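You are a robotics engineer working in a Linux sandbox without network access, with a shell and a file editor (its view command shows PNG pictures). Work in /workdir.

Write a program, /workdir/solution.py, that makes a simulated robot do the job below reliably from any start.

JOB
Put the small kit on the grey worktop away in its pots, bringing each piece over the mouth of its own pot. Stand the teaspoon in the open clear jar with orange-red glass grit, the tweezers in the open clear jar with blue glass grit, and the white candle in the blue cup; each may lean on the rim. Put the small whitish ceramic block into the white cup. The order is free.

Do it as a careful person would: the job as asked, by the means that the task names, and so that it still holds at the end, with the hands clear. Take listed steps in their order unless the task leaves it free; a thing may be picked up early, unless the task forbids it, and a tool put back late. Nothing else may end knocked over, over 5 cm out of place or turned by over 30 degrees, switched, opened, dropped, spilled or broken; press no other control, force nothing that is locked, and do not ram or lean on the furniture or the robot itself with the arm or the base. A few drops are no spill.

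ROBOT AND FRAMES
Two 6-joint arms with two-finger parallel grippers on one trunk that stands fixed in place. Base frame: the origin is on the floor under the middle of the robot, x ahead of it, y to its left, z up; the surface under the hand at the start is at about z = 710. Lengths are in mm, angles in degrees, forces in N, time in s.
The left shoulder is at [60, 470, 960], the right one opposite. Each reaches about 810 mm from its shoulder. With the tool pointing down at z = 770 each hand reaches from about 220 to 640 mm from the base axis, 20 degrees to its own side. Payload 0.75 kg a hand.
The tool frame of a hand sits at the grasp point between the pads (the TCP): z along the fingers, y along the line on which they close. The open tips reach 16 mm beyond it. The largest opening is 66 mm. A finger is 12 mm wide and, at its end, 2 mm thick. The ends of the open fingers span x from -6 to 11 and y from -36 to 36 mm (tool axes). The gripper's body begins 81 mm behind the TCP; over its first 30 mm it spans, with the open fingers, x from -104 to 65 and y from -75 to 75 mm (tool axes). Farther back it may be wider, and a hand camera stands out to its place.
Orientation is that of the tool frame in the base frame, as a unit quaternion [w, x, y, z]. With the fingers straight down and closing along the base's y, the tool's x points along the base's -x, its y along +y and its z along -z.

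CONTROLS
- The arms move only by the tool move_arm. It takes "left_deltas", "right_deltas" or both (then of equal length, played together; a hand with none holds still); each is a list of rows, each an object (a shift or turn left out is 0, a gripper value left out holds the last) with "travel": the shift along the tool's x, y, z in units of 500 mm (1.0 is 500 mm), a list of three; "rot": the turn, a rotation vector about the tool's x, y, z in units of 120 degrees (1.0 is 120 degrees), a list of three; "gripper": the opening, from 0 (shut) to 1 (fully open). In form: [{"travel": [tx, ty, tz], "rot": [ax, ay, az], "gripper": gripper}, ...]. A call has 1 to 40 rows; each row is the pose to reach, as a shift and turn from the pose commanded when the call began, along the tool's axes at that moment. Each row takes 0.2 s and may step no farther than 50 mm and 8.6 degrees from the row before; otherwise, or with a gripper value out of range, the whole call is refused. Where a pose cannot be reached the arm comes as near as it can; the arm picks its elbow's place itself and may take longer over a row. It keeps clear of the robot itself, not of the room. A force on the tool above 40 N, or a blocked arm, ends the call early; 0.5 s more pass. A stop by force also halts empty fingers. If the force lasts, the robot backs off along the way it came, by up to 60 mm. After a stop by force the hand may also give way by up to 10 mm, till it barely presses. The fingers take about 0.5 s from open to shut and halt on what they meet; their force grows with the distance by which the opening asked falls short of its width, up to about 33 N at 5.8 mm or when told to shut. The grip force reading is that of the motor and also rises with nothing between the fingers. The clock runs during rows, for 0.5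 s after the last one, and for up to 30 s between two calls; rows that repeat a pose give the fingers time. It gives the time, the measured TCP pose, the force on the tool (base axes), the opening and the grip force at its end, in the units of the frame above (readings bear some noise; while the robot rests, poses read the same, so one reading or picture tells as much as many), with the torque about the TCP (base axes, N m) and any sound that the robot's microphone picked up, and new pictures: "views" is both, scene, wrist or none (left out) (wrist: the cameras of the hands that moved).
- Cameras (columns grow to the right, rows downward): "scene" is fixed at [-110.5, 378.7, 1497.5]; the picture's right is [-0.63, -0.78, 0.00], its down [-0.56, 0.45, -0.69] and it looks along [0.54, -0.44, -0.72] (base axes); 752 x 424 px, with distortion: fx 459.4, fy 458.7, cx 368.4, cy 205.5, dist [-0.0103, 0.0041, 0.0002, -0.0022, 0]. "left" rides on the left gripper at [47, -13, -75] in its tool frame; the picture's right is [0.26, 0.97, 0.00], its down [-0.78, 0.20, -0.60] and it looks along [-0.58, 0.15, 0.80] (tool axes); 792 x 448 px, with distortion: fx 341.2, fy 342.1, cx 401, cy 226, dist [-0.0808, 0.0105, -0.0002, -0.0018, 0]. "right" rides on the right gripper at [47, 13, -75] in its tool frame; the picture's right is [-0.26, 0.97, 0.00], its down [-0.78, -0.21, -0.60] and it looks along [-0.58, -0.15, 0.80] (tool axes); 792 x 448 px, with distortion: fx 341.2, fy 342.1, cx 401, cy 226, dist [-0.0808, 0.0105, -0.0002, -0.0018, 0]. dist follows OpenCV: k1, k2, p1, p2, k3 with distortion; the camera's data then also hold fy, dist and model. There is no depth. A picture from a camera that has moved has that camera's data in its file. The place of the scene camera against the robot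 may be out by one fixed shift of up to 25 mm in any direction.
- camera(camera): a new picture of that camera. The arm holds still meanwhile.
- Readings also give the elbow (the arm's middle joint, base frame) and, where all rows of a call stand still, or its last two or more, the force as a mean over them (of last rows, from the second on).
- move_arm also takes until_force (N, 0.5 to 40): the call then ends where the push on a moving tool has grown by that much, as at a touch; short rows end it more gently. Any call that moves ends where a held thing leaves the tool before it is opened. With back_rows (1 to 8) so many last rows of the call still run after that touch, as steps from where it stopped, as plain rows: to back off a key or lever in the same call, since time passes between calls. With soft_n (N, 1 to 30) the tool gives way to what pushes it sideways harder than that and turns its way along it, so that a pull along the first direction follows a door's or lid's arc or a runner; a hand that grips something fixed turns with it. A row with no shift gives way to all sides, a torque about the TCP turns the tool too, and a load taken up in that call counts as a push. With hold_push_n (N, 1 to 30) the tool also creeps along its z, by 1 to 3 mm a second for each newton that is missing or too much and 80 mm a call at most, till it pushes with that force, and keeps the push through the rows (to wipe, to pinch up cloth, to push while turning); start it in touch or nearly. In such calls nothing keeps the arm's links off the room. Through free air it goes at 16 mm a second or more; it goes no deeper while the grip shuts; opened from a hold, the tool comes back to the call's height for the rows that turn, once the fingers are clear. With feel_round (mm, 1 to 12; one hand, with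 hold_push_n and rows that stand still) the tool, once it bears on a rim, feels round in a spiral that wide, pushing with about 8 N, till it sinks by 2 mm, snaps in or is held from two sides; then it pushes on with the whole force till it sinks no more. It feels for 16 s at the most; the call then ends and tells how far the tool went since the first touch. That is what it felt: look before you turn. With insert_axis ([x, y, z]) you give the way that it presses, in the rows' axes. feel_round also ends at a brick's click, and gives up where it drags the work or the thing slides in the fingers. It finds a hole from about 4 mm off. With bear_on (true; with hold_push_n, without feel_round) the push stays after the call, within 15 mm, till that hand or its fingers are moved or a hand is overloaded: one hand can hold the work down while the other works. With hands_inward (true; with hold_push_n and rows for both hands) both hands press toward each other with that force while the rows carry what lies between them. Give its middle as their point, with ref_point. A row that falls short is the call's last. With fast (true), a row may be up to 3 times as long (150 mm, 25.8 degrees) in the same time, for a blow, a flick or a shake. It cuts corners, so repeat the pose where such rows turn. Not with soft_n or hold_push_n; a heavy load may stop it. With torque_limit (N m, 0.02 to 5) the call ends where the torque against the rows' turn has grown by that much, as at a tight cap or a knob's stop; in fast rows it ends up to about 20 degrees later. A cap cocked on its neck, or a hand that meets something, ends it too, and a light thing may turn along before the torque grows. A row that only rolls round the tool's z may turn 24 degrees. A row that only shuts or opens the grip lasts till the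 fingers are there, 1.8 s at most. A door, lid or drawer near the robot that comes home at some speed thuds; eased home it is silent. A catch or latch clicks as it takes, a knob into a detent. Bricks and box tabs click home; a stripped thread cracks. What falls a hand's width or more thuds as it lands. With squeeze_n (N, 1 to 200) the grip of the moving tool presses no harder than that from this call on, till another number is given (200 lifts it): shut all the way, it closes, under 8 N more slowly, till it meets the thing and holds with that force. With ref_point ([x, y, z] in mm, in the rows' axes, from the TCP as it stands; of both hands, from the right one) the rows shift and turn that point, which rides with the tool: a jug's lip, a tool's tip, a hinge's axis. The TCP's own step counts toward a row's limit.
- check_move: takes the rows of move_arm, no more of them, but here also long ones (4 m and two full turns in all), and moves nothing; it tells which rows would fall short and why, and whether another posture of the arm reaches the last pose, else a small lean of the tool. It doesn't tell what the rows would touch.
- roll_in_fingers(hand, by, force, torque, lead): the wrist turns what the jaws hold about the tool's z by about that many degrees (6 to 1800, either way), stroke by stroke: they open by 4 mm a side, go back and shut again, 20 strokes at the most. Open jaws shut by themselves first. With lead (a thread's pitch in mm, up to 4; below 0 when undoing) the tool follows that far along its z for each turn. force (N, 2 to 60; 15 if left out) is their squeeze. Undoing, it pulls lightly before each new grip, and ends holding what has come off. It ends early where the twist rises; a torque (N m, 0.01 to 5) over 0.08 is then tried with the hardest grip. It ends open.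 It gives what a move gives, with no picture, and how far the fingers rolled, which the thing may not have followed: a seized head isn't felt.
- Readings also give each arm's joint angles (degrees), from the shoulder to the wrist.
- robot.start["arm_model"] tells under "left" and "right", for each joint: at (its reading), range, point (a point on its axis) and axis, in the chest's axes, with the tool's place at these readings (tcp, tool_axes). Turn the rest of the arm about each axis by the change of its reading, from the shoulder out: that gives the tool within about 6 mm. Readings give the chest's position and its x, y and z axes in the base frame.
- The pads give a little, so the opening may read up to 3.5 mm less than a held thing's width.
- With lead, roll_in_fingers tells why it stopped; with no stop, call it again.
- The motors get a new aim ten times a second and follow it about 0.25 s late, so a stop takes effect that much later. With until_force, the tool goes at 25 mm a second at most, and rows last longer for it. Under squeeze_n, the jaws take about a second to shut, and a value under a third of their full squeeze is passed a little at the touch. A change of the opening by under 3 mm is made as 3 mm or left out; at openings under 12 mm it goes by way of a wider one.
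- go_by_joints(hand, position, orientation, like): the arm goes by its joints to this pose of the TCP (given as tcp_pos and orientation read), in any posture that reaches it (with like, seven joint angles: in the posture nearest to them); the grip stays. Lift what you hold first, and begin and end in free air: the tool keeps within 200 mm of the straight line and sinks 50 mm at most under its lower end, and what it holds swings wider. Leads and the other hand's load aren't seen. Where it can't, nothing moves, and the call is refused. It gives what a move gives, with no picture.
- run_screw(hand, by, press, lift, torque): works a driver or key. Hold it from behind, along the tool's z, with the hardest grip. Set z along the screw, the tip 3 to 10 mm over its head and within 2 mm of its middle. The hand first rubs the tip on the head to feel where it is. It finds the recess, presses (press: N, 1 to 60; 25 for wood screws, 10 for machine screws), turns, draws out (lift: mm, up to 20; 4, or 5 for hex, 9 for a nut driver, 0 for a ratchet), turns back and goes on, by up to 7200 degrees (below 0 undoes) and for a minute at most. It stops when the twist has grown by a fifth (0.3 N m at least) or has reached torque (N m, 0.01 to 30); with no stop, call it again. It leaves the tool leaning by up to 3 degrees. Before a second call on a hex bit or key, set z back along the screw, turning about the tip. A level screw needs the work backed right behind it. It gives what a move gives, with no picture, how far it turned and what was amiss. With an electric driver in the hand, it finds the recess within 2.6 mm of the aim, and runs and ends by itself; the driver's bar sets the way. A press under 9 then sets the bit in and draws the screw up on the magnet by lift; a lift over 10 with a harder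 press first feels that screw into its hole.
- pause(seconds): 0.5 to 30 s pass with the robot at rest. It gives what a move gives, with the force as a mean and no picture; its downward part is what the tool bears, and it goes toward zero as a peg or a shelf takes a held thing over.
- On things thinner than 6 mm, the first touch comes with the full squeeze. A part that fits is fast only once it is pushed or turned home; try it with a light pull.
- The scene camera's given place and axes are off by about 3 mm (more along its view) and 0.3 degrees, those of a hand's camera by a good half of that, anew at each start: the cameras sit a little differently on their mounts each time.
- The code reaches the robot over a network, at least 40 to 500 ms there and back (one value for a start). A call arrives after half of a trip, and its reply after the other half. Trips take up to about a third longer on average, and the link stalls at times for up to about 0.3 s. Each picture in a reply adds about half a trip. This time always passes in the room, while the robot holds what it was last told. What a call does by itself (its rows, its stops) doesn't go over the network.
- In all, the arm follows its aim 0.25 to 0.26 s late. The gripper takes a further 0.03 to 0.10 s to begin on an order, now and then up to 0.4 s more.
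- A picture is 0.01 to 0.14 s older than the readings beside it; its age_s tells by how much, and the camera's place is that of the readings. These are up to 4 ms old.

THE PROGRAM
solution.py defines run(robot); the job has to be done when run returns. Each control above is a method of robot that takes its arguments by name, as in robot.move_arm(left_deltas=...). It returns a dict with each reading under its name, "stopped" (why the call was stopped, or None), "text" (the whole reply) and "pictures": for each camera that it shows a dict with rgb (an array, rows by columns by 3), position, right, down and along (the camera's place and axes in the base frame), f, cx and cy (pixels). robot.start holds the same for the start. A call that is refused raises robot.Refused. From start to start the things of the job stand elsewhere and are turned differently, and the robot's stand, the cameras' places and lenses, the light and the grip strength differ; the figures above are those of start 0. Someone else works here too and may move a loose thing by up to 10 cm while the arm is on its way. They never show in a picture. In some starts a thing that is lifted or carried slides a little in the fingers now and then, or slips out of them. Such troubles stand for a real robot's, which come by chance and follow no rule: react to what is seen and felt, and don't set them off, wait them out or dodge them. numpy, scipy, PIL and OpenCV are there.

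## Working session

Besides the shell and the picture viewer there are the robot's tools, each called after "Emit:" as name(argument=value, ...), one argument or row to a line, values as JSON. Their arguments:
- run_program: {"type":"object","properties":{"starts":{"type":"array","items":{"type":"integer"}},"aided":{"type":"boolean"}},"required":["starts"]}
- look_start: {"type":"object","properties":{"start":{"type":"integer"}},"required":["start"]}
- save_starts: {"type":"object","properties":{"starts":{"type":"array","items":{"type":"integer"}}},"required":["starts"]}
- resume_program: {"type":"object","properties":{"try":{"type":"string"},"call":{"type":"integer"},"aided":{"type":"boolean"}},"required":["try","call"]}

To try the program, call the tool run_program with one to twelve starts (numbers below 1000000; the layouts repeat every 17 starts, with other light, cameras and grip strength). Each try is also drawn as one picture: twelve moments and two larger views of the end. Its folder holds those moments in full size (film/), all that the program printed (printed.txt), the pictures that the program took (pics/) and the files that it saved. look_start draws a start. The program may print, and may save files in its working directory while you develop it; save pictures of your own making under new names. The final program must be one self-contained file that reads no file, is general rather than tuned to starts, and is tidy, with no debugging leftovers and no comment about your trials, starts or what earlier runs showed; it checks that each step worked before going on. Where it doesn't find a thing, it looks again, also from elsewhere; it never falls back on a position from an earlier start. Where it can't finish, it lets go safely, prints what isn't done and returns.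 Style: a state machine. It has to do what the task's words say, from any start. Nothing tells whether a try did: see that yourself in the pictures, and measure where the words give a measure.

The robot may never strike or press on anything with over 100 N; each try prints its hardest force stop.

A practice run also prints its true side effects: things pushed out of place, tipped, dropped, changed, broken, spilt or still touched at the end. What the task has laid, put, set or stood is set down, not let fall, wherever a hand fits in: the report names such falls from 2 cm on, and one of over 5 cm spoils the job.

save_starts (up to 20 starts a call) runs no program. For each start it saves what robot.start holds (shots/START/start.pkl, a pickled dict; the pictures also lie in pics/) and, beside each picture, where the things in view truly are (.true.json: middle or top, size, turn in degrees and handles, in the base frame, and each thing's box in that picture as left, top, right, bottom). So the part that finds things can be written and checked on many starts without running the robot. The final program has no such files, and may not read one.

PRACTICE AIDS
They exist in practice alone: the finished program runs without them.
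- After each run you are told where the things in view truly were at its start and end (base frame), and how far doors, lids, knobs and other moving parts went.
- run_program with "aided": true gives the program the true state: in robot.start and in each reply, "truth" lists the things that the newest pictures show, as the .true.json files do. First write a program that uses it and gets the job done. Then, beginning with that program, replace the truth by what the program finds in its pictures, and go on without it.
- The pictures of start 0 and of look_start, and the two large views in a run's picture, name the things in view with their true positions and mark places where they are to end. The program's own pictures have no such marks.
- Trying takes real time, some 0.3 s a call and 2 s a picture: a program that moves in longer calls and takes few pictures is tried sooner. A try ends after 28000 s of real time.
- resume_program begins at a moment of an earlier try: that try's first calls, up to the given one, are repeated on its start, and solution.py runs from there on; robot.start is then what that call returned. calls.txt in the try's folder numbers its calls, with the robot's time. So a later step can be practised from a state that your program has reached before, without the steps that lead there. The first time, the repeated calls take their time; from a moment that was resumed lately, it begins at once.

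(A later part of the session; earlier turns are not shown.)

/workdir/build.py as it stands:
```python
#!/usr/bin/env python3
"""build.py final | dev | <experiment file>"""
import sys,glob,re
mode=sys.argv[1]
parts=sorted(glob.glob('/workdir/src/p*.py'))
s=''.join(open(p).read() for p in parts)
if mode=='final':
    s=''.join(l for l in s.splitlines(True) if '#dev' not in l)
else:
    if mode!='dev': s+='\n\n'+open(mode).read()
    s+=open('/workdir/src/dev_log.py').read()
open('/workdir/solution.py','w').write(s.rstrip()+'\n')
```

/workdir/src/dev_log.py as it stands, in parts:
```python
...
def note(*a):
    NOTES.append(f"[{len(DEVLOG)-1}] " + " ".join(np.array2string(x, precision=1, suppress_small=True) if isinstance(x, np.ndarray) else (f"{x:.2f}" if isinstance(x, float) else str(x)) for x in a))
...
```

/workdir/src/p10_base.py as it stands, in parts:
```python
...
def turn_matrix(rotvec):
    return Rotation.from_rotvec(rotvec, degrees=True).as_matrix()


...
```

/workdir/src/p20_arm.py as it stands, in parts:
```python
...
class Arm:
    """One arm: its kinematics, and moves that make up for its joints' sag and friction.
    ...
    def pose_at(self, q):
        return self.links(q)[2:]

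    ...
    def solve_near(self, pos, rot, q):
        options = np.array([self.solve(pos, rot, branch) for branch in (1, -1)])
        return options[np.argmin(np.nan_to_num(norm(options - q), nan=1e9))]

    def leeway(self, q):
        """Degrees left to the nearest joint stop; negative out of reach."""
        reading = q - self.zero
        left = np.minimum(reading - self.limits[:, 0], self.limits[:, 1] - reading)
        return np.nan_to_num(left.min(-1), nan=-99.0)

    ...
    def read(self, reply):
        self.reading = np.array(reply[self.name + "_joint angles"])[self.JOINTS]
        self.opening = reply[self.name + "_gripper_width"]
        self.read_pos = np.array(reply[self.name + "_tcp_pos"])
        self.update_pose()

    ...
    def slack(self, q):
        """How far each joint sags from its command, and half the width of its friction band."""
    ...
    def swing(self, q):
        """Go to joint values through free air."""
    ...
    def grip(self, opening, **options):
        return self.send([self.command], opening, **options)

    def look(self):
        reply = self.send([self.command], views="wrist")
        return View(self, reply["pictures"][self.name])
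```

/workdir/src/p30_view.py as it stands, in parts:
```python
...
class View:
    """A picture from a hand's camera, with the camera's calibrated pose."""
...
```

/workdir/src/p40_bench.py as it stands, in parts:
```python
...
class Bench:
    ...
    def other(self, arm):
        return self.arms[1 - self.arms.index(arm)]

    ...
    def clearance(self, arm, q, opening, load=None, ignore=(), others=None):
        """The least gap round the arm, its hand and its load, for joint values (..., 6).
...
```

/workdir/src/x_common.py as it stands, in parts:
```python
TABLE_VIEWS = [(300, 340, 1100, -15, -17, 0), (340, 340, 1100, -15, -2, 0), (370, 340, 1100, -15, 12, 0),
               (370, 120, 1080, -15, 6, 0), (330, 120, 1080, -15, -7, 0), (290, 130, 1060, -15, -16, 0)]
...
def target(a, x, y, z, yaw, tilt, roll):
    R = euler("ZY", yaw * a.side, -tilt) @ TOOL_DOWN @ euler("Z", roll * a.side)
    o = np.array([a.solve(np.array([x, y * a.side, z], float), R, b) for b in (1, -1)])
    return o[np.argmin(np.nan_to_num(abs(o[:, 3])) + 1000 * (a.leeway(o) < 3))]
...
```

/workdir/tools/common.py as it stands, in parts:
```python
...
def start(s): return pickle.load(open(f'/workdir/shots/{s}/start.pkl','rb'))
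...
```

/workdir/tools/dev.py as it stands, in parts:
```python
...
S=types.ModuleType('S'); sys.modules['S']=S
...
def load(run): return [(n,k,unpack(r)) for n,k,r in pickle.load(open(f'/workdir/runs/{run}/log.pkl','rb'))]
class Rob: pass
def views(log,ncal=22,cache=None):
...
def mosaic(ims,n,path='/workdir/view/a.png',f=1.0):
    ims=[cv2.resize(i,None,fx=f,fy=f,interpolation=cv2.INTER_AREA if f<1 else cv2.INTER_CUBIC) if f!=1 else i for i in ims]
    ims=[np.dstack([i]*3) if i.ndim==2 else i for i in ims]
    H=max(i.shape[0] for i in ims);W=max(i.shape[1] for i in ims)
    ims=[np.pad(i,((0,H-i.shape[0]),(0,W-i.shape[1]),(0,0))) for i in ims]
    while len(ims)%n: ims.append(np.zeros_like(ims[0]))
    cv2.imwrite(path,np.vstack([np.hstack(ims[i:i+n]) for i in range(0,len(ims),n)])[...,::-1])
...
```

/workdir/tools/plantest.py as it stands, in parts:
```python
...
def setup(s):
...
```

View /workdir/view/a.png

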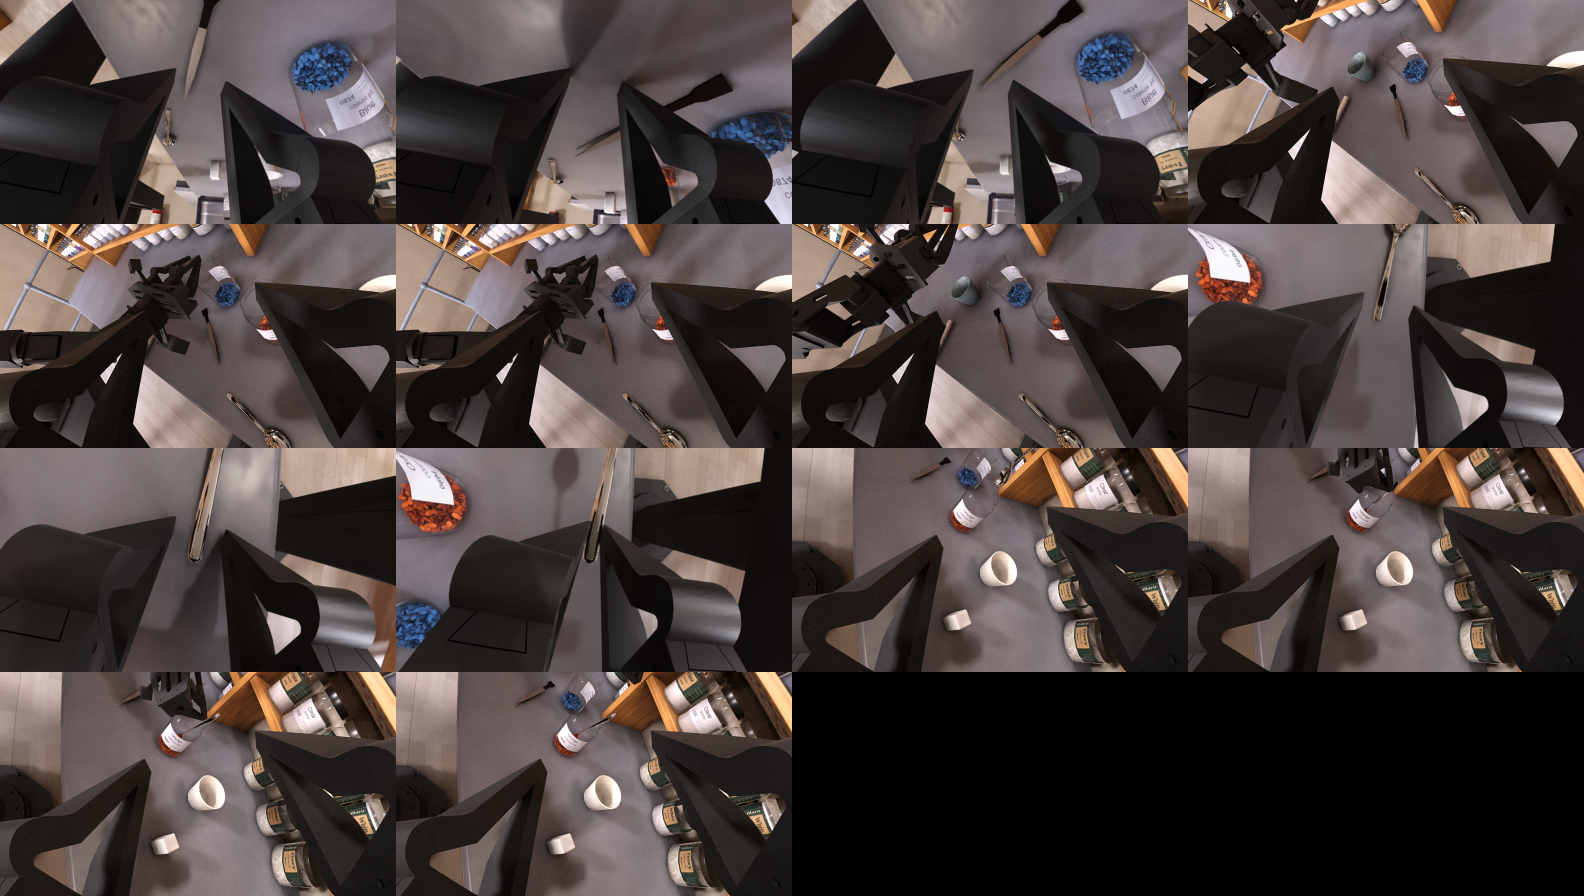

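```bash
cd /workdir && cat > /tmp/a.py <<'E'
import sys; sys.path.insert(0,'/workdir/tools')
from dev import *
log=load('007_start0')
for i in list(range(5,13))+list(range(37,45))+list(range(52,59))+[69,70,71,72,73,82,83,84,85]:
    n,k,r=log[i]; h='left' if i<60 else 'right'
    print(i,n,len(k.get(h+'_deltas',[])),r['time_s'],r[h+'_tcp_pos'],'F',r[h+'_ft_force'],r.get(h+'_mean force'),r[h+'_gripper_width'],r[h+'_grip_force'],r.get('sound'),[x for x in r if 'sound' in x or 'heard' in x])
print(log[10][2]['text'][:1500])
arms,g=views(log); V=list(g)[2:]
mosaic([v.rgb for v in V[14:]],4,f=0.5)
E
python3 /tmp/a.py
```

```text
5 go_by_joints 0 7.1 [413.1, 181.5, 820.4] F [4.8, -1.7, 6.1] None 30.1 0.1 None []
6 move_arm 1 8.0 [413.0, 181.3, 819.8] F [4.0, -1.4, 5.7] [3.67, -1.26, 5.94] 30.1 0.1 None []
7 move_arm 10 10.8 [415.2, 181.4, 742.3] F [-11.4, 7.0, 6.7] None 30.1 0.0 None []
8 move_arm 6 12.7 [416.0, 181.0, 730.8] F [-9.3, 7.5, 15.7] None 30.9 3.1 None []
9 move_arm 1 13.6 [416.0, 181.0, 730.8] F [-8.6, 9.1, 15.2] [-8.97, 8.64, 15.27] 30.9 2.9 None []
10 move_arm 1 14.6 [414.7, 180.8, 731.0] F [-6.3, 2.2, 1.3] [-10.12, 9.07, 18.34] 23.8 0.0 None []
11 move_arm 12 17.7 [417.7, 179.0, 829.4] F [-2.6, 1.2, -9.6] None 23.8 0.0 None []
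12 move_arm 1 18.6 [417.7, 179.0, 829.8] F [-3.0, 0.4, -9.6] [-2.42, 0.9, -9.84] 23.8 0.1 None []
37 go_by_joints 0 61.2 [337.2, 14.8, 821.5] F [-7.3, 10.5, 3.0] None 29.9 0.0 None []
38 move_arm 1 62.1 [336.7, 14.0, 821.6] F [-7.7, 9.1, 4.8] [-6.76, 9.86, 4.36] 29.9 0.2 None []
39 move_arm 10 64.9 [336.4, 14.8, 742.2] F [-8.6, 10.7, 7.1] None 29.9 0.0 None []
40 move_arm 6 66.8 [337.8, 15.1, 728.6] F [-9.6, 12.6, 10.5] None 30.2 0.5 None []
41 move_arm 1 67.7 [337.8, 15.1, 728.6] F [-9.5, 13.6, 11.2] [-9.9, 13.09, 10.66] 30.2 0.9 None []
42 move_arm 1 68.9 [337.0, 13.1, 728.4] F [-9.5, 11.9, 9.9] [-9.63, 12.27, 10.56] 8.0 33.4 None []
43 move_arm 12 72.0 [335.7, 15.5, 818.9] F [-2.4, 1.1, -8.1] None 8.0 33.2 None []
44 move_arm 1 72.8 [335.7, 15.6, 818.8] F [-2.2, 1.2, -9.0] [-1.63, 1.14, -9.53] 8.0 32.8 None []
52 move_arm 0 86.2 [472.0, -20.6, 972.3] F [2.3, -4.5, 4.6] [2.24, -4.43, 4.97] 8.0 33.3 None []
53 move_arm 13 89.6 [471.5, -17.9, 869.0] F [-0.8, 3.5, 3.6] None 8.0 32.8 None []
54 move_arm 7 91.7 [472.4, -18.4, 845.1] F [-8.7, 17.4, 6.1] None 8.0 32.7 None []
55 move_arm 0 92.6 [472.5, -18.6, 844.8] F [-9.1, 18.0, 5.5] [-8.91, 17.6, 6.01] 8.0 32.8 None []
56 move_arm 1 93.8 [472.9, -19.1, 845.6] F [-4.9, 10.0, 5.1] [-5.59, 12.29, 5.5] 30.1 0.0 None []
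57 pause 0 95.5 [472.9, -19.1, 845.6] F [-3.9, 10.6, 5.2] [-4.59, 10.15, 5.14] 30.1 0.0 None []
58 move_arm 0 96.3 [472.9, -19.1, 845.6] F [-4.9, 10.3, 5.0] [-4.7, 10.17, 5.01] 30.1 0.1 None []
69 move_arm 1 115.4 [411.1, -243.1, 850.3] F [2.2, 0.1, 5.7] [1.98, 0.35, 5.45] 46.1 0.0 None []
70 move_arm 10 118.2 [410.9, -244.5, 772.0] F [1.2, 0.1, 6.3] None 46.1 0.1 None []
71 move_arm 4 119.8 [414.6, -240.6, 763.7] F [-8.7, -6.0, 5.7] None 46.1 0.1 None []
72 move_arm 1 120.7 [414.5, -239.9, 763.3] F [-7.8, -3.7, 5.1] [-8.89, -4.64, 5.28] 46.1 0.0 None []
73 move_arm 1 121.8 [415.2, -239.5, 763.3] F [-10.2, -6.8, 5.6] [-7.55, -4.65, 5.67] 25.0 33.0 None []
82 move_arm 6 137.1 [528.6, -165.0, 791.7] F [1.8, 1.3, 4.2] None 25.0 33.5 None []
83 move_arm 7 139.2 [529.6, -164.8, 765.4] F [-0.3, -2.3, 7.0] None 25.0 33.0 None []
84 move_arm 0 140.1 [529.7, -164.7, 765.4] F [-1.5, -1.0, 6.3] [-1.59, -1.33, 6.55] 25.0 33.0 None []
85 move_arm 1 141.7 [529.7, -164.7, 765.3] F [0.2, 0.6, -0.3] [0.14, 0.12, 0.07] 45.9 0.1 None []
time_s: 14.6
left_tcp_pos: [414.7, 180.8, 731.0]
left_orientation: [0.114, 0.772, 0.608, -0.145]
left_ft_force: [-6.3, 2.2, 1.3]
left_mean force: [-10.12, 9.07, 18.34]
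left_wrist_torque: [-0.07, -0.35, 0.16]
left_gripper_width: 23.8
left_grip_force: 0.0
left_joint angles: [30.5, 40.6, 0.0, 100.0, 34.1, 38.1, -100.0]
left_elbow: [267.1, 348.0, 1148.9]
right_tcp_pos: [293.6, -345.0, 1105.0]
right_orientation: [-0.17, -0.139, 0.975, -0.018]
right_ft_force: [-4.7, -2.4, -3.7]
right_mean force: [13.07, 6.39, 4.39]
right_wrist_torque: [0.23, -0.24, -0.01]
right_gripper_width: 65.9
right_grip_force: 0.1
right_joint angles: [25.3, -5.3, 0.0, 89.7, 4.2, 114.8, 10.1]
right_elbow: [89.0, -455.9, 1264.0]
left joints allow a turn about the tool's z of: [70.0, -270.0]
chest position: [0.1, -0.1, 960.0]
chest axes: [[1.0, 0.0, 0.0], [0.0, 1.0, 0.0], [0.0, 0.0, 1.0]]
stops so far: 1, the hardest at 43 N
stopped in row 1 (left hand): the force on the tool passed its limit at 43 N (the readings are from after the stop); the commanded pose is now the measured one
```

View /workdir/view/a.png

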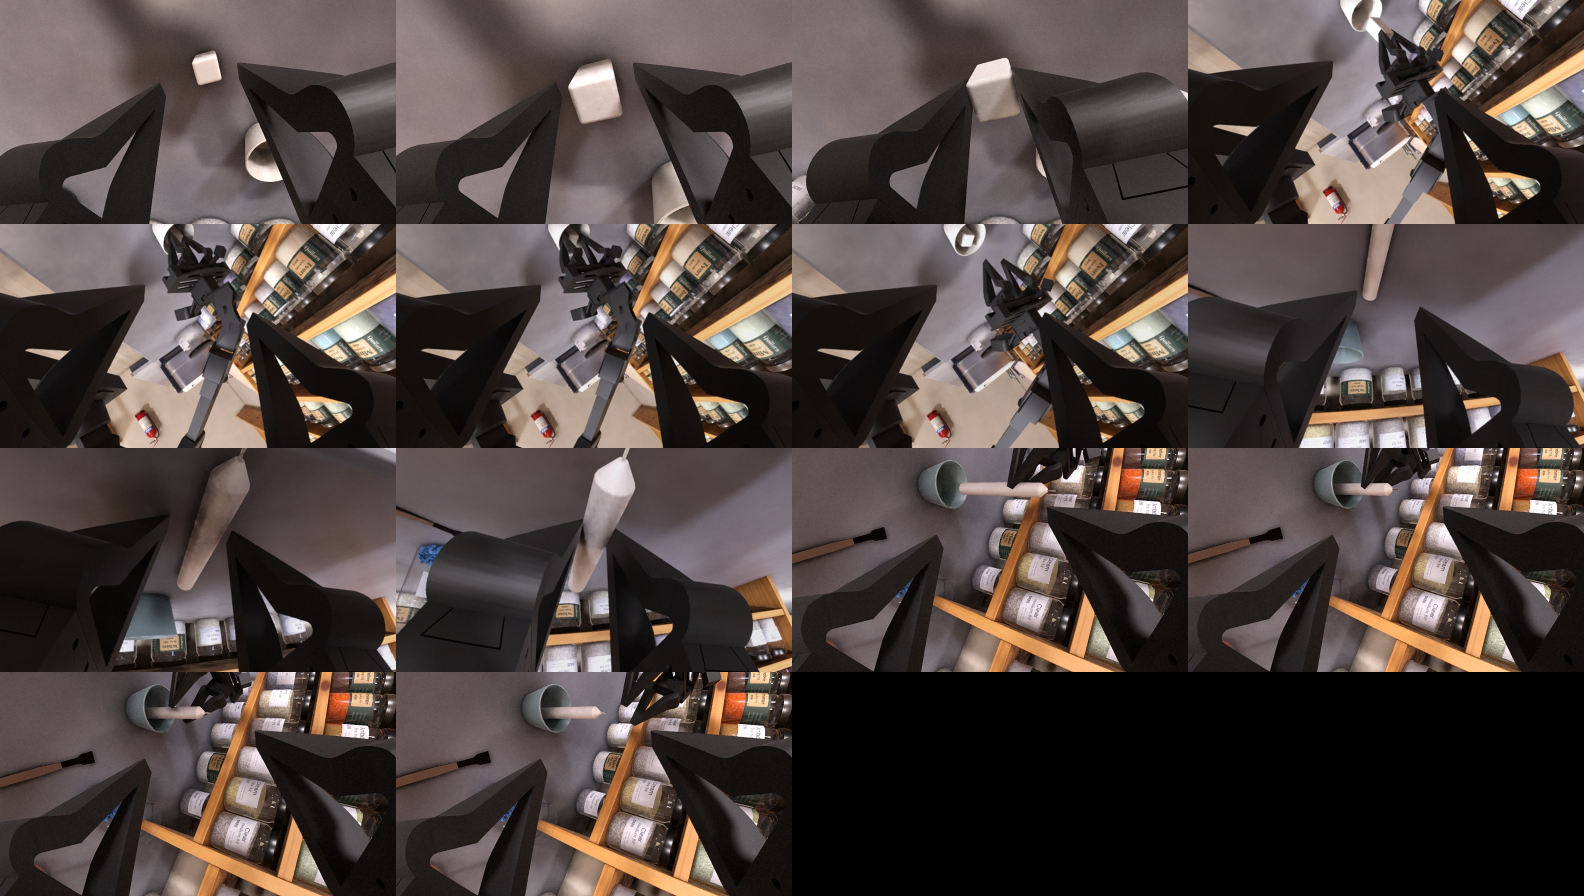

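```bash
cd /workdir && cat > tools/fric.py <<'E'
import sys; sys.path.insert(0,'/workdir/tools')
from dev import *
def samples(run):
    log=pickle.load(open(f'/workdir/runs/{run}/log.pkl','rb'))
    rob=Rob(); rob.start=log[0][2]; arms={h:S.Arm(rob,h) for h in('left','right')}
    out=[]
    for i,(n,k,r) in enumerate(log[1:],1):
        if n=='go_by_joints':
            a=arms[k['hand']]; prev=a.reading.copy(); pc=a.command; a.command=np.delete(np.array(k['like']),2); last=a.command-(prev if pc is None else pc); rows=0
        elif n=='move_arm':
            h='left' if 'left_deltas' in k else 'right'; a=arms[h]; prev=a.reading.copy()
            p,R=a.pose_at(a.command); cs=[a.command]
            for row in k[h+'_deltas']:
                cs.append(a.solve_near(p+R@(np.array(row['travel'])*500),R@S.turn_matrix(np.array(row['rot'])*120),cs[-1]))
            a.command=cs[-1]; last=cs[-1]-cs[-2]; rows=len(cs)-1
        else: continue
        a.read(r)
        if r.get('stopped'): a.command=a.reading.copy(); continue
        sag,band=a.slack(a.reading)
        out.append(dict(i=i,arm=a.name,n=n,rows=rows,q=a.reading.copy(),moved=a.reading-prev,last=last,err=a.reading-a.command,sag=sag,band=band,z=a.pos[2]))
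    return out
if __name__=='__main__':
    np.set_printoptions(precision=2)
    for s in samples(sys.argv[1]):
        if s['n']=='move_arm' and abs(s['moved']).max()>0.05:
            print(s['i'],s['arm'][0],s['rows'],'mv',s['moved'].round(1),'lag/band',(-(s['err']-s['sag'])/s['band']).round(2))
E
python3 tools/fric.py 007_start0
```

```text
3 l 1 mv [-0.1 -0.2  0.1  0.2  0.2 -0.1] lag/band [-0.54 -0.74  0.72 -0.07  0.44 -0.52]
6 l 1 mv [ 0.   0.   0.   0.  -0.1 -0.1] lag/band [ 0.28  1.05  0.57  1.87 -0.03 -1.45]
7 l 10 mv [ 0.  10.3 -0.1  4.9 -8.8 -7. ] lag/band [ 0.28  0.9  -0.64  1.95 -1.45 -1.36]
8 l 6 mv [-0.1  1.7 -0.3  1.3 -1.3 -1.7] lag/band [ 0.81  1.42 -0.54  1.55 -2.51 -0.82]
11 l 12 mv [  0.  -12.9  -0.1  -6.3   9.8   9. ] lag/band [-0.   -0.15 -0.53  0.54  1.66 -0.78]
12 l 1 mv [ 0.  -0.1  0.  -0.1  0.1  0.1] lag/band [-0.   -0.06 -0.53  0.87  1.32 -1.12]
19 r 1 mv [ 0.1  0.1  0.   0.7 -0.1 -0.6] lag/band [ 0.7   0.92  0.63 -1.27 -1.44  0.7 ]
21 l 13 mv [  0.   11.7   2.2 -11.9   1.6  18.2] lag/band [ 0.44  0.91 -0.63 -2.94  0.39  2.08]
22 l 7 mv [ 0.   3.8 -0.4 -3.   0.7  4.3] lag/band [ 0.44  0.92 -0.71 -2.14  0.74  2.03]
24 l 1 mv [0.  0.  0.  0.  0.1 0.3] lag/band [ 0.44  0.92 -0.71 -2.14  0.41  1.03]
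27 l 12 mv [  0.1 -11.   -0.3   9.5  -2.5 -14.7] lag/band [-0.08 -1.25 -0.63  0.63 -0.13 -1.58]
35 l 1 mv [0.  0.  0.  0.2 0.  0.1] lag/band [-1.   -0.71 -0.99  0.67  1.36  0.33]
38 l 1 mv [ 0.1  0.   0.   0.1 -0.2  0.2] lag/band [ 0.79  1.07 -0.95 -0.03  0.67  1.42]
39 l 10 mv [ 0.1  9.7 -0.2  6.5 -7.5 -8.5] lag/band [ 0.26  0.9  -0.68 -0.6  -1.16  0.91]
40 l 6 mv [-0.1  1.9 -0.4  1.2 -1.4 -1.9] lag/band [ 0.79  1.13 -0.84  0.32 -1.03  1.33]
42 l 1 mv [ 0.2  0.1 -0.1  0.5  0.  -0.1] lag/band [-0.26  1.05 -0.66 -1.35 -1.03  1.66]
43 l 12 mv [ -0.2 -11.4   0.7  -8.4   9.3  10.2] lag/band [-0.21 -1.2  -0.95 -1.36  1.33  2.42]
44 l 1 mv [ 0.   0.   0.  -0.1  0.   0. ] lag/band [-0.21 -1.2  -0.95 -1.03  1.33  2.42]
51 r 1 mv [ 0.   0.   0.1  0.1 -0.1  0. ] lag/band [ 0.91 -0.98  0.57  0.03 -0.22  0.74]
53 l 13 mv [  0.    9.3   4.1 -12.1  -3.   17.8] lag/band [ 0.82  0.91  0.36 -1.29  0.57  0.39]
54 l 7 mv [ 0.   3.1 -0.7 -2.4  0.1  3.6] lag/band [ 0.82  1.   -0.69 -2.89  1.49  2.25]
56 l 1 mv [ 0.   0.1 -0.1 -0.5  0.1  0.4] lag/band [ 0.82  0.92 -0.51 -1.22  1.16  0.92]
59 l 11 mv [  0.1  -9.3  -1.3  10.2   1.5 -14.4] lag/band [ 0.3  -0.95 -0.39 -0.93  0.8  -0.12]
67 r 1 mv [-0.1  0.   0.   0.   0.   0. ] lag/band [-0.47  0.9  -0.65  1.    0.63 -1.  ]
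69 r 1 mv [ 0.   0.1  0.   0.  -0.1  0.1] lag/band [ 0.99  1.02  0.67 -0.2  -1.21  0.99]
70 r 10 mv [  0.1   8.4   2.5  -0.2 -10.9  -1. ] lag/band [ 0.46  1.16  0.22  0.46 -0.83 -0.38]
71 r 4 mv [ 0.1  1.5 -1.   0.4 -1.1  0. ] lag/band [-0.07  0.94  0.03  0.5  -1.34 -0.38]
72 r 1 mv [ 0.   0.   0.   0.2  0.  -0.1] lag/band [-0.07  0.94  0.03 -0.17 -1.34 -0.05]
73 r 1 mv [ 0.   0.   0.  -0.1 -0.2  0.1] lag/band [-0.07  0.94  0.04  0.17 -0.68 -0.38]
74 r 11 mv [ 0.  -9.9 -1.5 -0.7 11.9  0.8] lag/band [-0.07 -0.98 -1.33 -0.87  1.8   1.66]
75 r 1 mv [ 0.   0.  -0.1  0.   0.1  0. ] lag/band [-0.07 -0.98 -1.15 -0.87  1.46  1.66]
80 l 1 mv [ 0.   0.   0.   0.5 -0.2 -1. ] lag/band [-0.09  0.86  0.77  0.67 -0.05  0.22]
82 r 6 mv [ 0.   4.   1.8  0.3 -5.1 -0.9] lag/band [ 0.49  0.97  0.73 -0.34 -1.19  0.34]
83 r 7 mv [ 0.   2.6  0.5  0.1 -3.4 -0.2] lag/band [ 0.49  1.16  0.29 -0.68 -0.34  1.01]
84 l 1 mv [ 0.   0.   0.   0.   0.  -0.1] lag/band [-0.09  0.86  0.77  0.67 -0.05  0.55]
88 r 11 mv [ 0.1 -7.4 -3.7 -1.  11.2  1.6] lag/band [-0.04 -1.17 -0.48  0.31  0.47  0.5 ]
95 l 1 mv [-0.2 -0.2  0.   0.   0.   0. ] lag/band [ 0.05 -0.71 -0.81  0.33  1.03  0.67]
98 l 1 mv [ 0.   0.   0.1 -0.1 -0.2  0.1] lag/band [ 1.6   0.84  0.51 -0.08  0.44 -0.01]
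99 l 10 mv [  0.2  17.3  -0.8 -27.7  -7.1  31.6] lag/band [ 0.03  0.76 -0.27 -1.95  0.4   1.94]
100 l 4 mv [-0.1  1.9  0.1 -4.3  0.1  4.8] lag/band [-0.83  1.19  0.89 -1.03  1.22  0.82]
101 l 1 mv [0.1 0.  0.  0.  0.1 0. ] lag/band [-1.36  1.19  0.89 -1.03  0.89  0.82]
102 l 1 mv [ 0.   0.4  0.  -0.3  0.2  0.2] lag/band [-1.36  0.78  0.89 -0.03  0.22  0.15]
103 l 12 mv [  0.  -19.7   0.2  33.3   7.3 -37.6] lag/band [-0.83 -1.06 -0.59 -1.42  0.44  1.33]
104 l 1 mv [0.  0.  0.  0.1 0.  0. ] lag/band [-0.83 -1.06 -0.59 -1.75  0.44  1.33]
110 r 1 mv [ 0.1  0.  -0.1 -1.4  0.   1.6] lag/band [ 0.81  1.11 -0.73  1.42 -1.81 -0.86]
112 l 6 mv [-0.1  6.2 -0.5  2.4 -1.4 -5.9] lag/band [-0.47  0.94 -0.99  1.56 -0.22 -0.74]
113 l 7 mv [ 0.   4.3 -1.   1.8 -0.4 -3.7] lag/band [-0.47  0.85 -0.89  0.5  -0.53 -0.23]
115 l 1 mv [ 0.   0.1  0.   0.1 -0.1 -0.2] lag/band [-0.47  0.76 -0.89  0.16 -0.19  0.44]
118 l 12 mv [ -0.1 -12.8   1.2  -5.6   2.4  12.8] lag/band [ 0.05 -0.99 -0.69  0.54  0.85 -0.1 ]
```

```bash
cd /workdir
cat > src/x_survey2.py <<'E'
E
cat src/x_common.py > src/x_survey2.py; cat >> src/x_survey2.py <<'E'
SHELF2 = [(330,250,980,0,10,0), (320,20,990,-10,15,0), (330,400,960,-30,10,0), (350,250,940,30,20,0), (350,100,940,-50,25,0),
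          (350,200,940,-20,30,-90), (350,200,940,-20,30,90), (370,250,930,-30,50,165), (370,100,940,-45,60,160), (370,330,930,0,65,170)]
def run(robot):
    arms = [Arm(robot, h) for h in ("left", "right")]
    views = [View(a, robot.start["pictures"][a.name]) for a in arms]
    arms[1].swing(target(arms[1], *TABLE_VIEWS[0]))
    for a in arms:
        for k, s in enumerate(SHELF2):
            try: a.swing(target(a, *s)); views.append(a.look())
            except Trouble as t: note(k, t)
        a.swing(target(a, *TABLE_VIEWS[0]))
    for a in arms:
        a.grip(0)
        for k, s in enumerate(TABLE_VIEWS):
            a.swing(target(a, *s)); views.append(a.look())
        a.swing(target(a, *TABLE_VIEWS[0]))
E
./build.py src/x_survey2.py; cat > /tmp/a.py <<'E'
import sys; sys.path.insert(0,'/workdir/tools')
from plantest import *
exec(open('/workdir/src/x_survey2.py').read(),S.__dict__)
b,pieces,pots=setup(7)
for a in b.arms:
    for s in S.TABLE_VIEWS+S.SHELF2:
        q=S.target(a,*s); print(a.name,s,q.round(0),a.leeway(q).round(),b.clearance(a,q,66,others=[S.target(b.other(a),*S.TABLE_VIEWS[0])]).round())
E
python3 /tmp/a.py | head -16
```

```text
left (300, 340, 1100, -15, -17, 0) [ 26.  -5.  90.   3. 112.  12.] 14.0 95.0
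left (340, 340, 1100, -15, -2, 0) [25. -8. 91.  0. 99. 10.] 27.0 86.0
left (370, 340, 1100, -15, 12, 0) [ 24. -12.  96.  -2.  84.   9.] 42.0 82.0
left (370, 120, 1080, -15, 6, 0) [50. 19. 60. -3. 96. 34.] 30.0 71.0
left (330, 120, 1080, -15, -7, 0) [ 51.  22.  56.   4. 108.  37.] 18.0 85.0
left (290, 130, 1060, -15, -16, 0) [ 51.  19.  65.  10. 108.  38.] 18.0 107.0
left (330, 250, 980, 0, 10, 0) [ 43.  -5. 111.  -7.  66.  46.] 60.0 122.0
left (320, 20, 990, -10, 15, 0) [ 65.  27.  67. -12.  78.  56.] 43.0 119.0
left (330, 400, 960, -30, 10, 0) [ 12. -18. 129.   3.  60. -19.] 49.0 120.0
left (350, 250, 940, 30, 20, 0) [ 48.   3. 113. -22.  62.  88.] 64.0 103.0
left (350, 100, 940, -50, 25, 0) [ 52.  10. 104.  -2.  41.   3.] 60.0 100.0
left (350, 200, 940, -20, 30, -90) [ 50.  -2. 122. -25.  36. 138.] 37.0 88.0
left (350, 200, 940, -20, 30, 90) [ 50.  -2. 122. -25.  36. -42.] 56.0 126.0
left (370, 250, 930, -30, 50, 165) [ 39.  -9. 143.  64.  -8. 137.] 35.0 84.0
left (370, 100, 940, -45, 60, 160) [  53.    7.  127. -154.   16.   -1.] 21.0 83.0
left (370, 330, 930, 0, 65, 170) [ 47.  -7. 153.  67. -46. 156.] 19.0 47.0
```

```bash
cd /workdir && sed -i 's/(370,250,930,-30,50,165), (370,100,940,-45,60,160), (370,330,930,0,65,170)/(380,230,940,-35,75,150), (380,100,940,-25,70,170), (380,310,950,0,65,170)/' src/x_survey2.py && ./build.py src/x_survey2.py && python3 /tmp/a.py | sed -n 14,16p
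```

```text
left (380, 230, 940, -35, 75, 150) [  39.    2.  151.    5.  -48. -152.] 23.0 53.0
left (380, 100, 940, -25, 70, 170) [ 63.  14. 125.  59. -42. 153.] 22.0 56.0
left (380, 310, 950, 0, 65, 170) [ 49.  -7. 148.  75. -45. 147.] 28.0 69.0
```

Emit:
run_program(
  starts=[2,9,11,14,15,16,24],
  aided=true,
)

```text
start 2: the program ran to its end; ended at 99 s after 71 calls; force stops 0; side effects: none; picture: runs/008_start2/film.png
truly, at the start (base frame, mm): teaspoon middle [356.0, -175.0, 717.0], turned -152.0 degrees; jar use orange top [524.0, -43.0, 714.0], turned 26.0 degrees; tweezers middle [435.0, 112.0, 711.0], turned 86.0 degrees; jar use blue top [498.0, 83.0, 714.0], turned 166.0 degrees; spare candle middle [353.0, 280.0, 719.0], turned -90.0 degrees; cup top [489.0, 192.0, 714.0], turned 88.0 degrees; tall kiln post middle [344.0, -278.0, 735.0], turned 170.0 degrees; mixing cup middle [533.0, -292.0, 738.0], turned 11.0 degrees; frit jar middle [498.0, 83.0, 767.0], turned 166.0 degrees; tweezers arm middle [436.0, 125.0, 715.0], turned to -0.0 degrees (shut 0.0, open 4.0); mixing cup middle [489.0, 192.0, 738.0], turned 88.0 degrees; frit jar middle [524.0, -43.0, 767.0], turned 26.0 degrees; jar lid middle [698.0, -197.0, 1012.0], turned -96.0 degrees; jar lid middle [700.0, 189.0, 968.0], turned -109.0 degrees; frit stock jar middle [704.0, 179.0, 1065.0], turned -82.0 degrees; jar lid middle [704.0, 109.0, 968.0], turned -94.0 degrees
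truly, at the end (base frame, mm): teaspoon middle [356.0, -175.0, 717.0], turned -152.0 degrees; tweezers middle [435.0, 112.0, 711.0], turned 86.0 degrees; jar use blue top [498.0, 83.0, 714.0], turned 166.0 degrees; spare candle middle [353.0, 280.0, 719.0], turned -90.0 degrees; cup top [489.0, 192.0, 714.0], turned 88.0 degrees; tall kiln post middle [344.0, -278.0, 735.0], turned 170.0 degrees; mixing cup middle [533.0, -292.0, 738.0], turned 11.0 degrees; powder stock jar middle [701.0, -309.0, 1137.0], turned -105.0 degrees; frit stock jar middle [701.0, 347.0, 1065.0], turned -89.0 degrees; powder stock jar middle [704.0, -383.0, 1137.0], turned -108.0 degrees; frit stock jar middle [699.0, 260.0, 1065.0], turned -84.0 degrees; frit stock jar middle [700.0, 274.0, 1213.0], turned -88.0 degrees; jar lid middle [704.0, -383.0, 1189.0], turned -108.0 degrees; frit stock jar middle [700.0, 434.0, 1065.0], turned -91.0 degrees; powder stock jar middle [704.0, -234.0, 1137.0], turned -85.0 degrees; powder stock jar middle [693.0, -343.0, 960.0], turned -86.0 degrees
truly, parts that move: tweezers arm turns from 0 (shut) to 4 (open) degrees: -0 at the start, -0 to -0 on the way, -0 at the end

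start 9: the program ran to its end; ended at 122 s after 71 calls; force stops 0; side effects: none; picture: runs/008_start9/film.png
truly, at the start (base frame, mm): teaspoon middle [262.0, -55.0, 717.0], turned -98.0 degrees; jar use orange top [448.0, -32.0, 714.0], turned -114.0 degrees; tweezers middle [298.0, 212.0, 711.0], turned 120.0 degrees; jar use blue top [412.0, 121.0, 714.0], turned -2.0 degrees; spare candle middle [303.0, 330.0, 719.0], turned -90.0 degrees; cup top [448.0, 351.0, 714.0], turned -63.0 degrees; tall kiln post middle [358.0, -333.0, 735.0], turned -25.0 degrees; mixing cup middle [384.0, -189.0, 738.0], turned -49.0 degrees; jar lid middle [650.0, 239.0, 968.0], turned -109.0 degrees; frit stock jar middle [654.0, 229.0, 1065.0], turned -82.0 degrees; frit stock jar middle [649.0, 310.0, 1065.0], turned -84.0 degrees; frit stock jar middle [643.0, 154.0, 1065.0], turned -104.0 degrees; jar lid middle [651.0, 318.0, 968.0], turned -98.0 degrees; jar lid middle [654.0, 159.0, 968.0], turned -94.0 degrees; frit stock jar middle [650.0, 239.0, 916.0], turned -109.0 degrees; jar lid middle [654.0, 229.0, 1117.0], turned -82.0 degrees
truly, at the end (base frame, mm): teaspoon middle [262.0, -55.0, 717.0], turned -98.0 degrees; jar use orange top [448.0, -32.0, 714.0], turned -114.0 degrees; tweezers middle [298.0, 212.0, 711.0], turned 120.0 degrees; jar use blue top [412.0, 121.0, 714.0], turned -2.0 degrees; spare candle middle [303.0, 330.0, 719.0], turned -90.0 degrees; tall kiln post middle [358.0, -333.0, 735.0], turned -25.0 degrees; mixing cup middle [384.0, -189.0, 738.0], turned -49.0 degrees; jar lid middle [651.0, 397.0, 1117.0], turned -89.0 degrees; frit stock jar middle [651.0, 397.0, 1065.0], turned -89.0 degrees; frit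 stock jar middle [650.0, 324.0, 1213.0], turned -88.0 degrees; frit stock jar middle [650.0, 411.0, 1213.0], turned -103.0 degrees; jar lid middle [654.0, 229.0, 1117.0], turned -82.0 degrees; jar lid middle [644.0, -221.0, 1012.0], turned -89.0 degrees; jar lid middle [651.0, 318.0, 968.0], turned -98.0 degrees; frit stock jar middle [654.0, 229.0, 1065.0], turned -82.0 degrees; powder stock jar middle [643.0, -293.0, 960.0], turned -86.0 degrees
truly, parts that move: tweezers arm turns from 0 (shut) to 4 (open) degrees: -0 at the start, -0 to -0 on the way, -0 at the end

start 11: the program ran to its end; ended at 112 s after 71 calls; force stops 0; side effects: none; picture: runs/008_start11/film.png
truly, at the start (base frame, mm): teaspoon middle [347.0, 41.0, 717.0], turned 79.0 degrees; jar use orange top [485.0, -13.0, 714.0], turned 69.0 degrees; tweezers middle [527.0, 352.0, 711.0], turned 3.0 degrees; jar use blue top [514.0, 91.0, 714.0], turned -134.0 degrees; spare candle middle [353.0, 330.0, 719.0], turned -90.0 degrees; cup top [503.0, 273.0, 714.0], turned 154.0 degrees; tall kiln post middle [369.0, -250.0, 735.0], turned -140.0 degrees; mixing cup middle [495.0, -144.0, 738.0], turned 53.0 degrees; jar lid middle [701.0, 318.0, 968.0], turned -98.0 degrees; frit stock jar middle [699.0, 310.0, 1065.0], turned -84.0 degrees; jar lid middle [700.0, 239.0, 968.0], turned -109.0 degrees; frit stock jar middle [701.0, 318.0, 916.0], turned -98.0 degrees; jar lid middle [705.0, 404.0, 968.0], turned -104.0 degrees; mixing cup middle [503.0, 273.0, 738.0], turned 154.0 degrees; frit stock jar middle [701.0, 397.0, 1065.0], turned -89.0 degrees; frit stock jar middle [700.0, 239.0, 916.0], turned -109.0 degrees
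truly, at the end (base frame, mm): teaspoon middle [347.0, 41.0, 717.0], turned 79.0 degrees; jar use orange top [485.0, -13.0, 714.0], turned 69.0 degrees; tweezers middle [527.0, 352.0, 711.0], turned 3.0 degrees; jar use blue top [514.0, 91.0, 714.0], turned -134.0 degrees; spare candle middle [353.0, 330.0, 719.0], turned -90.0 degrees; cup top [503.0, 273.0, 714.0], turned 154.0 degrees; tall kiln post middle [369.0, -250.0, 735.0], turned -140.0 degrees; mixing cup middle [495.0, -144.0, 738.0], turned 53.0 degrees; jar lid middle [699.0, 310.0, 1117.0], turned -84.0 degrees; powder stock jar middle [704.0, -333.0, 1137.0], turned -108.0 degrees; jar lid middle [693.0, -293.0, 1012.0], turned -86.0 degrees; frit stock jar middle [699.0, 310.0, 1065.0], turned -84.0 degrees; powder stock jar middle [701.0, -259.0, 1137.0], turned -105.0 degrees; frit stock jar middle [701.0, 397.0, 1065.0], turned -89.0 degrees; jar lid middle [701.0, -407.0, 1012.0], turned -92.0 degrees; jar lid middle [701.0, -259.0, 1189.0], turned -105.0 degrees
truly, parts that move: tweezers arm turns from 0 (shut) to 4 (open) degrees: -0 at the start, -0 to -0 on the way, -0 at the end

start 14: the program ran to its end; ended at 108 s after 71 calls; force stops 0; side effects: none; picture: runs/008_start14/film.png
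truly, at the start (base frame, mm): teaspoon middle [363.0, -119.0, 717.0], turned 104.0 degrees; jar use orange top [490.0, -80.0, 714.0], turned -149.0 degrees; tweezers middle [520.0, 191.0, 711.0], turned -5.0 degrees; jar use blue top [426.0, 109.0, 714.0], turned 36.0 degrees; spare candle middle [303.0, 330.0, 719.0], turned -90.0 degrees; cup top [483.0, 269.0, 714.0], turned -177.0 degrees; tall kiln post middle [343.0, -298.0, 735.0], turned -123.0 degrees; mixing cup middle [458.0, -235.0, 738.0], turned -153.0 degrees; frit stock jar middle [643.0, 154.0, 1065.0], turned -104.0 degrees; frit jar middle [426.0, 109.0, 767.0], turned 36.0 degrees; frit stock jar middle [654.0, 229.0, 1065.0], turned -82.0 degrees; jar lid middle [650.0, 239.0, 968.0], turned -109.0 degrees; frit jar middle [490.0, -80.0, 767.0], turned -149.0 degrees; jar lid middle [654.0, 159.0, 968.0], turned -94.0 degrees; frit stock jar middle [649.0, 310.0, 1065.0], turned -84.0 degrees; jar lid middle [651.0, 318.0, 968.0], turned -98.0 degrees
truly, at the end (base frame, mm): teaspoon middle [363.0, -119.0, 717.0], turned 104.0 degrees; jar use orange top [490.0, -80.0, 714.0], turned -149.0 degrees; tweezers middle [520.0, 191.0, 711.0], turned -5.0 degrees; jar use blue top [426.0, 109.0, 714.0], turned 36.0 degrees; spare candle middle [303.0, 330.0, 719.0], turned -90.0 degrees; cup top [483.0, 269.0, 714.0], turned -177.0 degrees; tall kiln post middle [343.0, -298.0, 735.0], turned -123.0 degrees; mixing cup middle [458.0, -235.0, 738.0], turned -153.0 degrees; powder stock jar middle [643.0, -293.0, 960.0], turned -86.0 degrees; jar lid middle [651.0, 493.0, 968.0], turned -101.0 degrees; powder stock jar middle [643.0, -254.0, 1315.0], turned -97.0 degrees; powder stock jar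 middle [656.0, -328.0, 1315.0], turned -92.0 degrees; powder stock jar middle [649.0, -408.0, 1315.0], turned -92.0 degrees; mixing cup middle [483.0, 269.0, 738.0], turned -177.0 degrees; frit stock jar middle [651.0, 493.0, 916.0], turned -101.0 degrees; frit jar middle [426.0, 109.0, 767.0], turned 36.0 degrees
truly, parts that move: tweezers arm turns from 0 (shut) to 4 (open) degrees: -0 at the start, -0 to -0 on the way, -0 at the end

start 15: the program ran to its end; ended at 113 s after 71 calls; force stops 0; side effects: none; picture: runs/008_start15/film.png
truly, at the start (base frame, mm): teaspoon middle [367.0, 13.0, 717.0], turned -116.0 degrees; jar use orange top [472.0, -85.0, 714.0], turned -148.0 degrees; tweezers middle [290.0, 285.0, 711.0], turned -173.0 degrees; jar use blue top [362.0, 194.0, 714.0], turned 32.0 degrees; spare candle middle [303.0, 330.0, 719.0], turned -90.0 degrees; cup top [488.0, 204.0, 714.0], turned -162.0 degrees; tall kiln post middle [277.0, -322.0, 735.0], turned 6.0 degrees; mixing cup middle [438.0, -223.0, 738.0], turned 11.0 degrees; frit stock jar middle [649.0, 310.0, 1065.0], turned -84.0 degrees; frit stock jar middle [654.0, 229.0, 1065.0], turned -82.0 degrees; jar lid middle [650.0, 239.0, 968.0], turned -109.0 degrees; jar lid middle [651.0, 318.0, 968.0], turned -98.0 degrees; jar lid middle [649.0, 310.0, 1117.0], turned -84.0 degrees; frit stock jar middle [643.0, 154.0, 1065.0], turned -104.0 degrees; frit stock jar middle [651.0, 397.0, 1065.0], turned -89.0 degrees; jar lid middle [643.0, 154.0, 1117.0], turned -104.0 degrees
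truly, at the end (base frame, mm): teaspoon middle [367.0, 13.0, 717.0], turned -116.0 degrees; jar use orange top [472.0, -85.0, 714.0], turned -148.0 degrees; tweezers middle [290.0, 285.0, 711.0], turned -173.0 degrees; jar use blue top [362.0, 194.0, 714.0], turned 32.0 degrees; spare candle middle [303.0, 330.0, 719.0], turned -90.0 degrees; cup top [488.0, 204.0, 714.0], turned -162.0 degrees; tall kiln post middle [277.0, -322.0, 735.0], turned 6.0 degrees; mixing cup middle [438.0, -223.0, 738.0], turned 11.0 degrees; jar lid middle [651.0, 397.0, 1117.0], turned -89.0 degrees; frit stock jar middle [649.0, 310.0, 1065.0], turned -84.0 degrees; powder stock jar middle [654.0, -333.0, 1137.0], turned -108.0 degrees; jar lid middle [643.0, -293.0, 1012.0], turned -86.0 degrees; frit stock jar middle [651.0, 397.0, 1065.0], turned -89.0 degrees; frit stock jar middle [650.0, 324.0, 1213.0], turned -88.0 degrees; powder stock jar middle [651.0, -259.0, 1137.0], turned -105.0 degrees; frit stock jar middle [650.0, 411.0, 1213.0], turned -103.0 degrees
truly, parts that move: tweezers arm turns from 0 (shut) to 4 (open) degrees: -0 at the start, -0 to -0 on the way, -0 at the end

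start 16: the program ran to its end; ended at 99 s after 71 calls; force stops 0; side effects: none; picture: runs/008_start16/film.png
truly, at the start (base frame, mm): teaspoon middle [350.0, 127.0, 717.0], turned -73.0 degrees; jar use orange top [449.0, 59.0, 714.0], turned 60.0 degrees; tweezers middle [315.0, 286.0, 711.0], turned 166.0 degrees; jar use blue top [453.0, 222.0, 714.0], turned -49.0 degrees; spare candle middle [303.0, 380.0, 719.0], turned -90.0 degrees; cup top [487.0, 366.0, 714.0], turned 110.0 degrees; tall kiln post middle [392.0, -41.0, 735.0], turned 155.0 degrees; mixing cup middle [418.0, -139.0, 738.0], turned -159.0 degrees; frit stock jar middle [649.0, 360.0, 1065.0], turned -84.0 degrees; jar lid middle [649.0, 360.0, 1117.0], turned -84.0 degrees; frit stock jar middle [654.0, 279.0, 1065.0], turned -82.0 degrees; jar lid middle [651.0, 368.0, 968.0], turned -98.0 degrees; jar lid middle [650.0, 289.0, 968.0], turned -109.0 degrees; frit stock jar middle [651.0, 447.0, 1065.0], turned -89.0 degrees; frit stock jar middle [643.0, 204.0, 1065.0], turned -104.0 degrees; jar lid middle [651.0, 447.0, 1117.0], turned -89.0 degrees
truly, at the end (base frame, mm): teaspoon middle [350.0, 127.0, 717.0], turned -73.0 degrees; jar use orange top [449.0, 59.0, 714.0], turned 60.0 degrees; tweezers middle [315.0, 286.0, 711.0], turned 166.0 degrees; jar use blue top [453.0, 222.0, 714.0], turned -49.0 degrees; spare candle middle [303.0, 380.0, 719.0], turned -90.0 degrees; cup top [487.0, 366.0, 714.0], turned 110.0 degrees; tall kiln post middle [392.0, -41.0, 735.0], turned 155.0 degrees; mixing cup middle [418.0, -139.0, 738.0], turned -159.0 degrees; jar lid middle [649.0, 360.0, 1117.0], turned -84.0 degrees; frit stock jar middle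 [649.0, 360.0, 1065.0], turned -84.0 degrees; powder stock jar middle [654.0, -363.0, 1137.0], turned -111.0 degrees; powder stock jar middle [645.0, -437.0, 1137.0], turned -117.0 degrees; powder stock jar middle [654.0, -283.0, 1137.0], turned -108.0 degrees; jar lid middle [651.0, -357.0, 1012.0], turned -92.0 degrees; frit stock jar middle [650.0, 375.0, 1213.0], turned -88.0 degrees; frit stock jar middle [654.0, 279.0, 1065.0], turned -82.0 degrees
truly, parts that move: tweezers arm turns from 0 (shut) to 4 (open) degrees: -0 at the start, -0 to -0 on the way, -0 at the end

start 24: the program ran to its end; ended at 99 s after 71 calls; force stops 0; side effects: none; picture: runs/008_start24/film.png
truly, at the start (base frame, mm): teaspoon middle [300.0, -121.0, 717.0], turned 177.0 degrees; jar use orange top [435.0, -63.0, 714.0], turned 148.0 degrees; tweezers middle [307.0, 220.0, 711.0], turned 170.0 degrees; jar use blue top [378.0, 58.0, 714.0], turned -149.0 degrees; spare candle middle [253.0, 280.0, 719.0], turned -90.0 degrees; cup top [426.0, 326.0, 714.0], turned -91.0 degrees; tall kiln post middle [294.0, -252.0, 735.0], turned 23.0 degrees; mixing cup middle [429.0, -246.0, 738.0], turned -92.0 degrees; frit stock jar middle [599.0, 260.0, 1065.0], turned -84.0 degrees; frit stock jar middle [604.0, 179.0, 1065.0], turned -82.0 degrees; jar lid middle [600.0, 189.0, 968.0], turned -109.0 degrees; frit stock jar middle [593.0, 104.0, 1065.0], turned -104.0 degrees; jar lid middle [601.0, 268.0, 968.0], turned -98.0 degrees; frit stock jar middle [601.0, 347.0, 1065.0], turned -89.0 degrees; frit stock jar middle [600.0, 274.0, 1213.0], turned -88.0 degrees; frit stock jar middle [604.0, 189.0, 1213.0], turned -105.0 degrees
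truly, at the end (base frame, mm): teaspoon middle [300.0, -121.0, 717.0], turned 177.0 degrees; tweezers middle [307.0, 220.0, 711.0], turned 170.0 degrees; jar use blue top [378.0, 58.0, 714.0], turned -149.0 degrees; spare candle middle [253.0, 280.0, 719.0], turned -90.0 degrees; cup top [426.0, 326.0, 714.0], turned -91.0 degrees; tall kiln post middle [294.0, -252.0, 735.0], turned 23.0 degrees; mixing cup middle [429.0, -246.0, 738.0], turned -92.0 degrees; powder stock jar middle [601.0, -309.0, 1137.0], turned -105.0 degrees; frit stock jar middle [601.0, 347.0, 1065.0], turned -89.0 degrees; jar lid middle [593.0, -343.0, 1012.0], turned -86.0 degrees; powder stock jar middle [604.0, -383.0, 1137.0], turned -108.0 degrees; frit stock jar middle [599.0, 260.0, 1065.0], turned -84.0 degrees; jar lid middle [594.0, -271.0, 1012.0], turned -89.0 degrees; jar lid middle [601.0, -309.0, 1189.0], turned -105.0 degrees; frit stock jar middle [600.0, 434.0, 1065.0], turned -91.0 degrees; frit stock jar middle [600.0, 274.0, 1213.0], turned -88.0 degrees
truly, parts that move: tweezers arm turns from 0 (shut) to 4 (open) degrees: -0 at the start, -0 to -0 on the way, -0 at the end
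```

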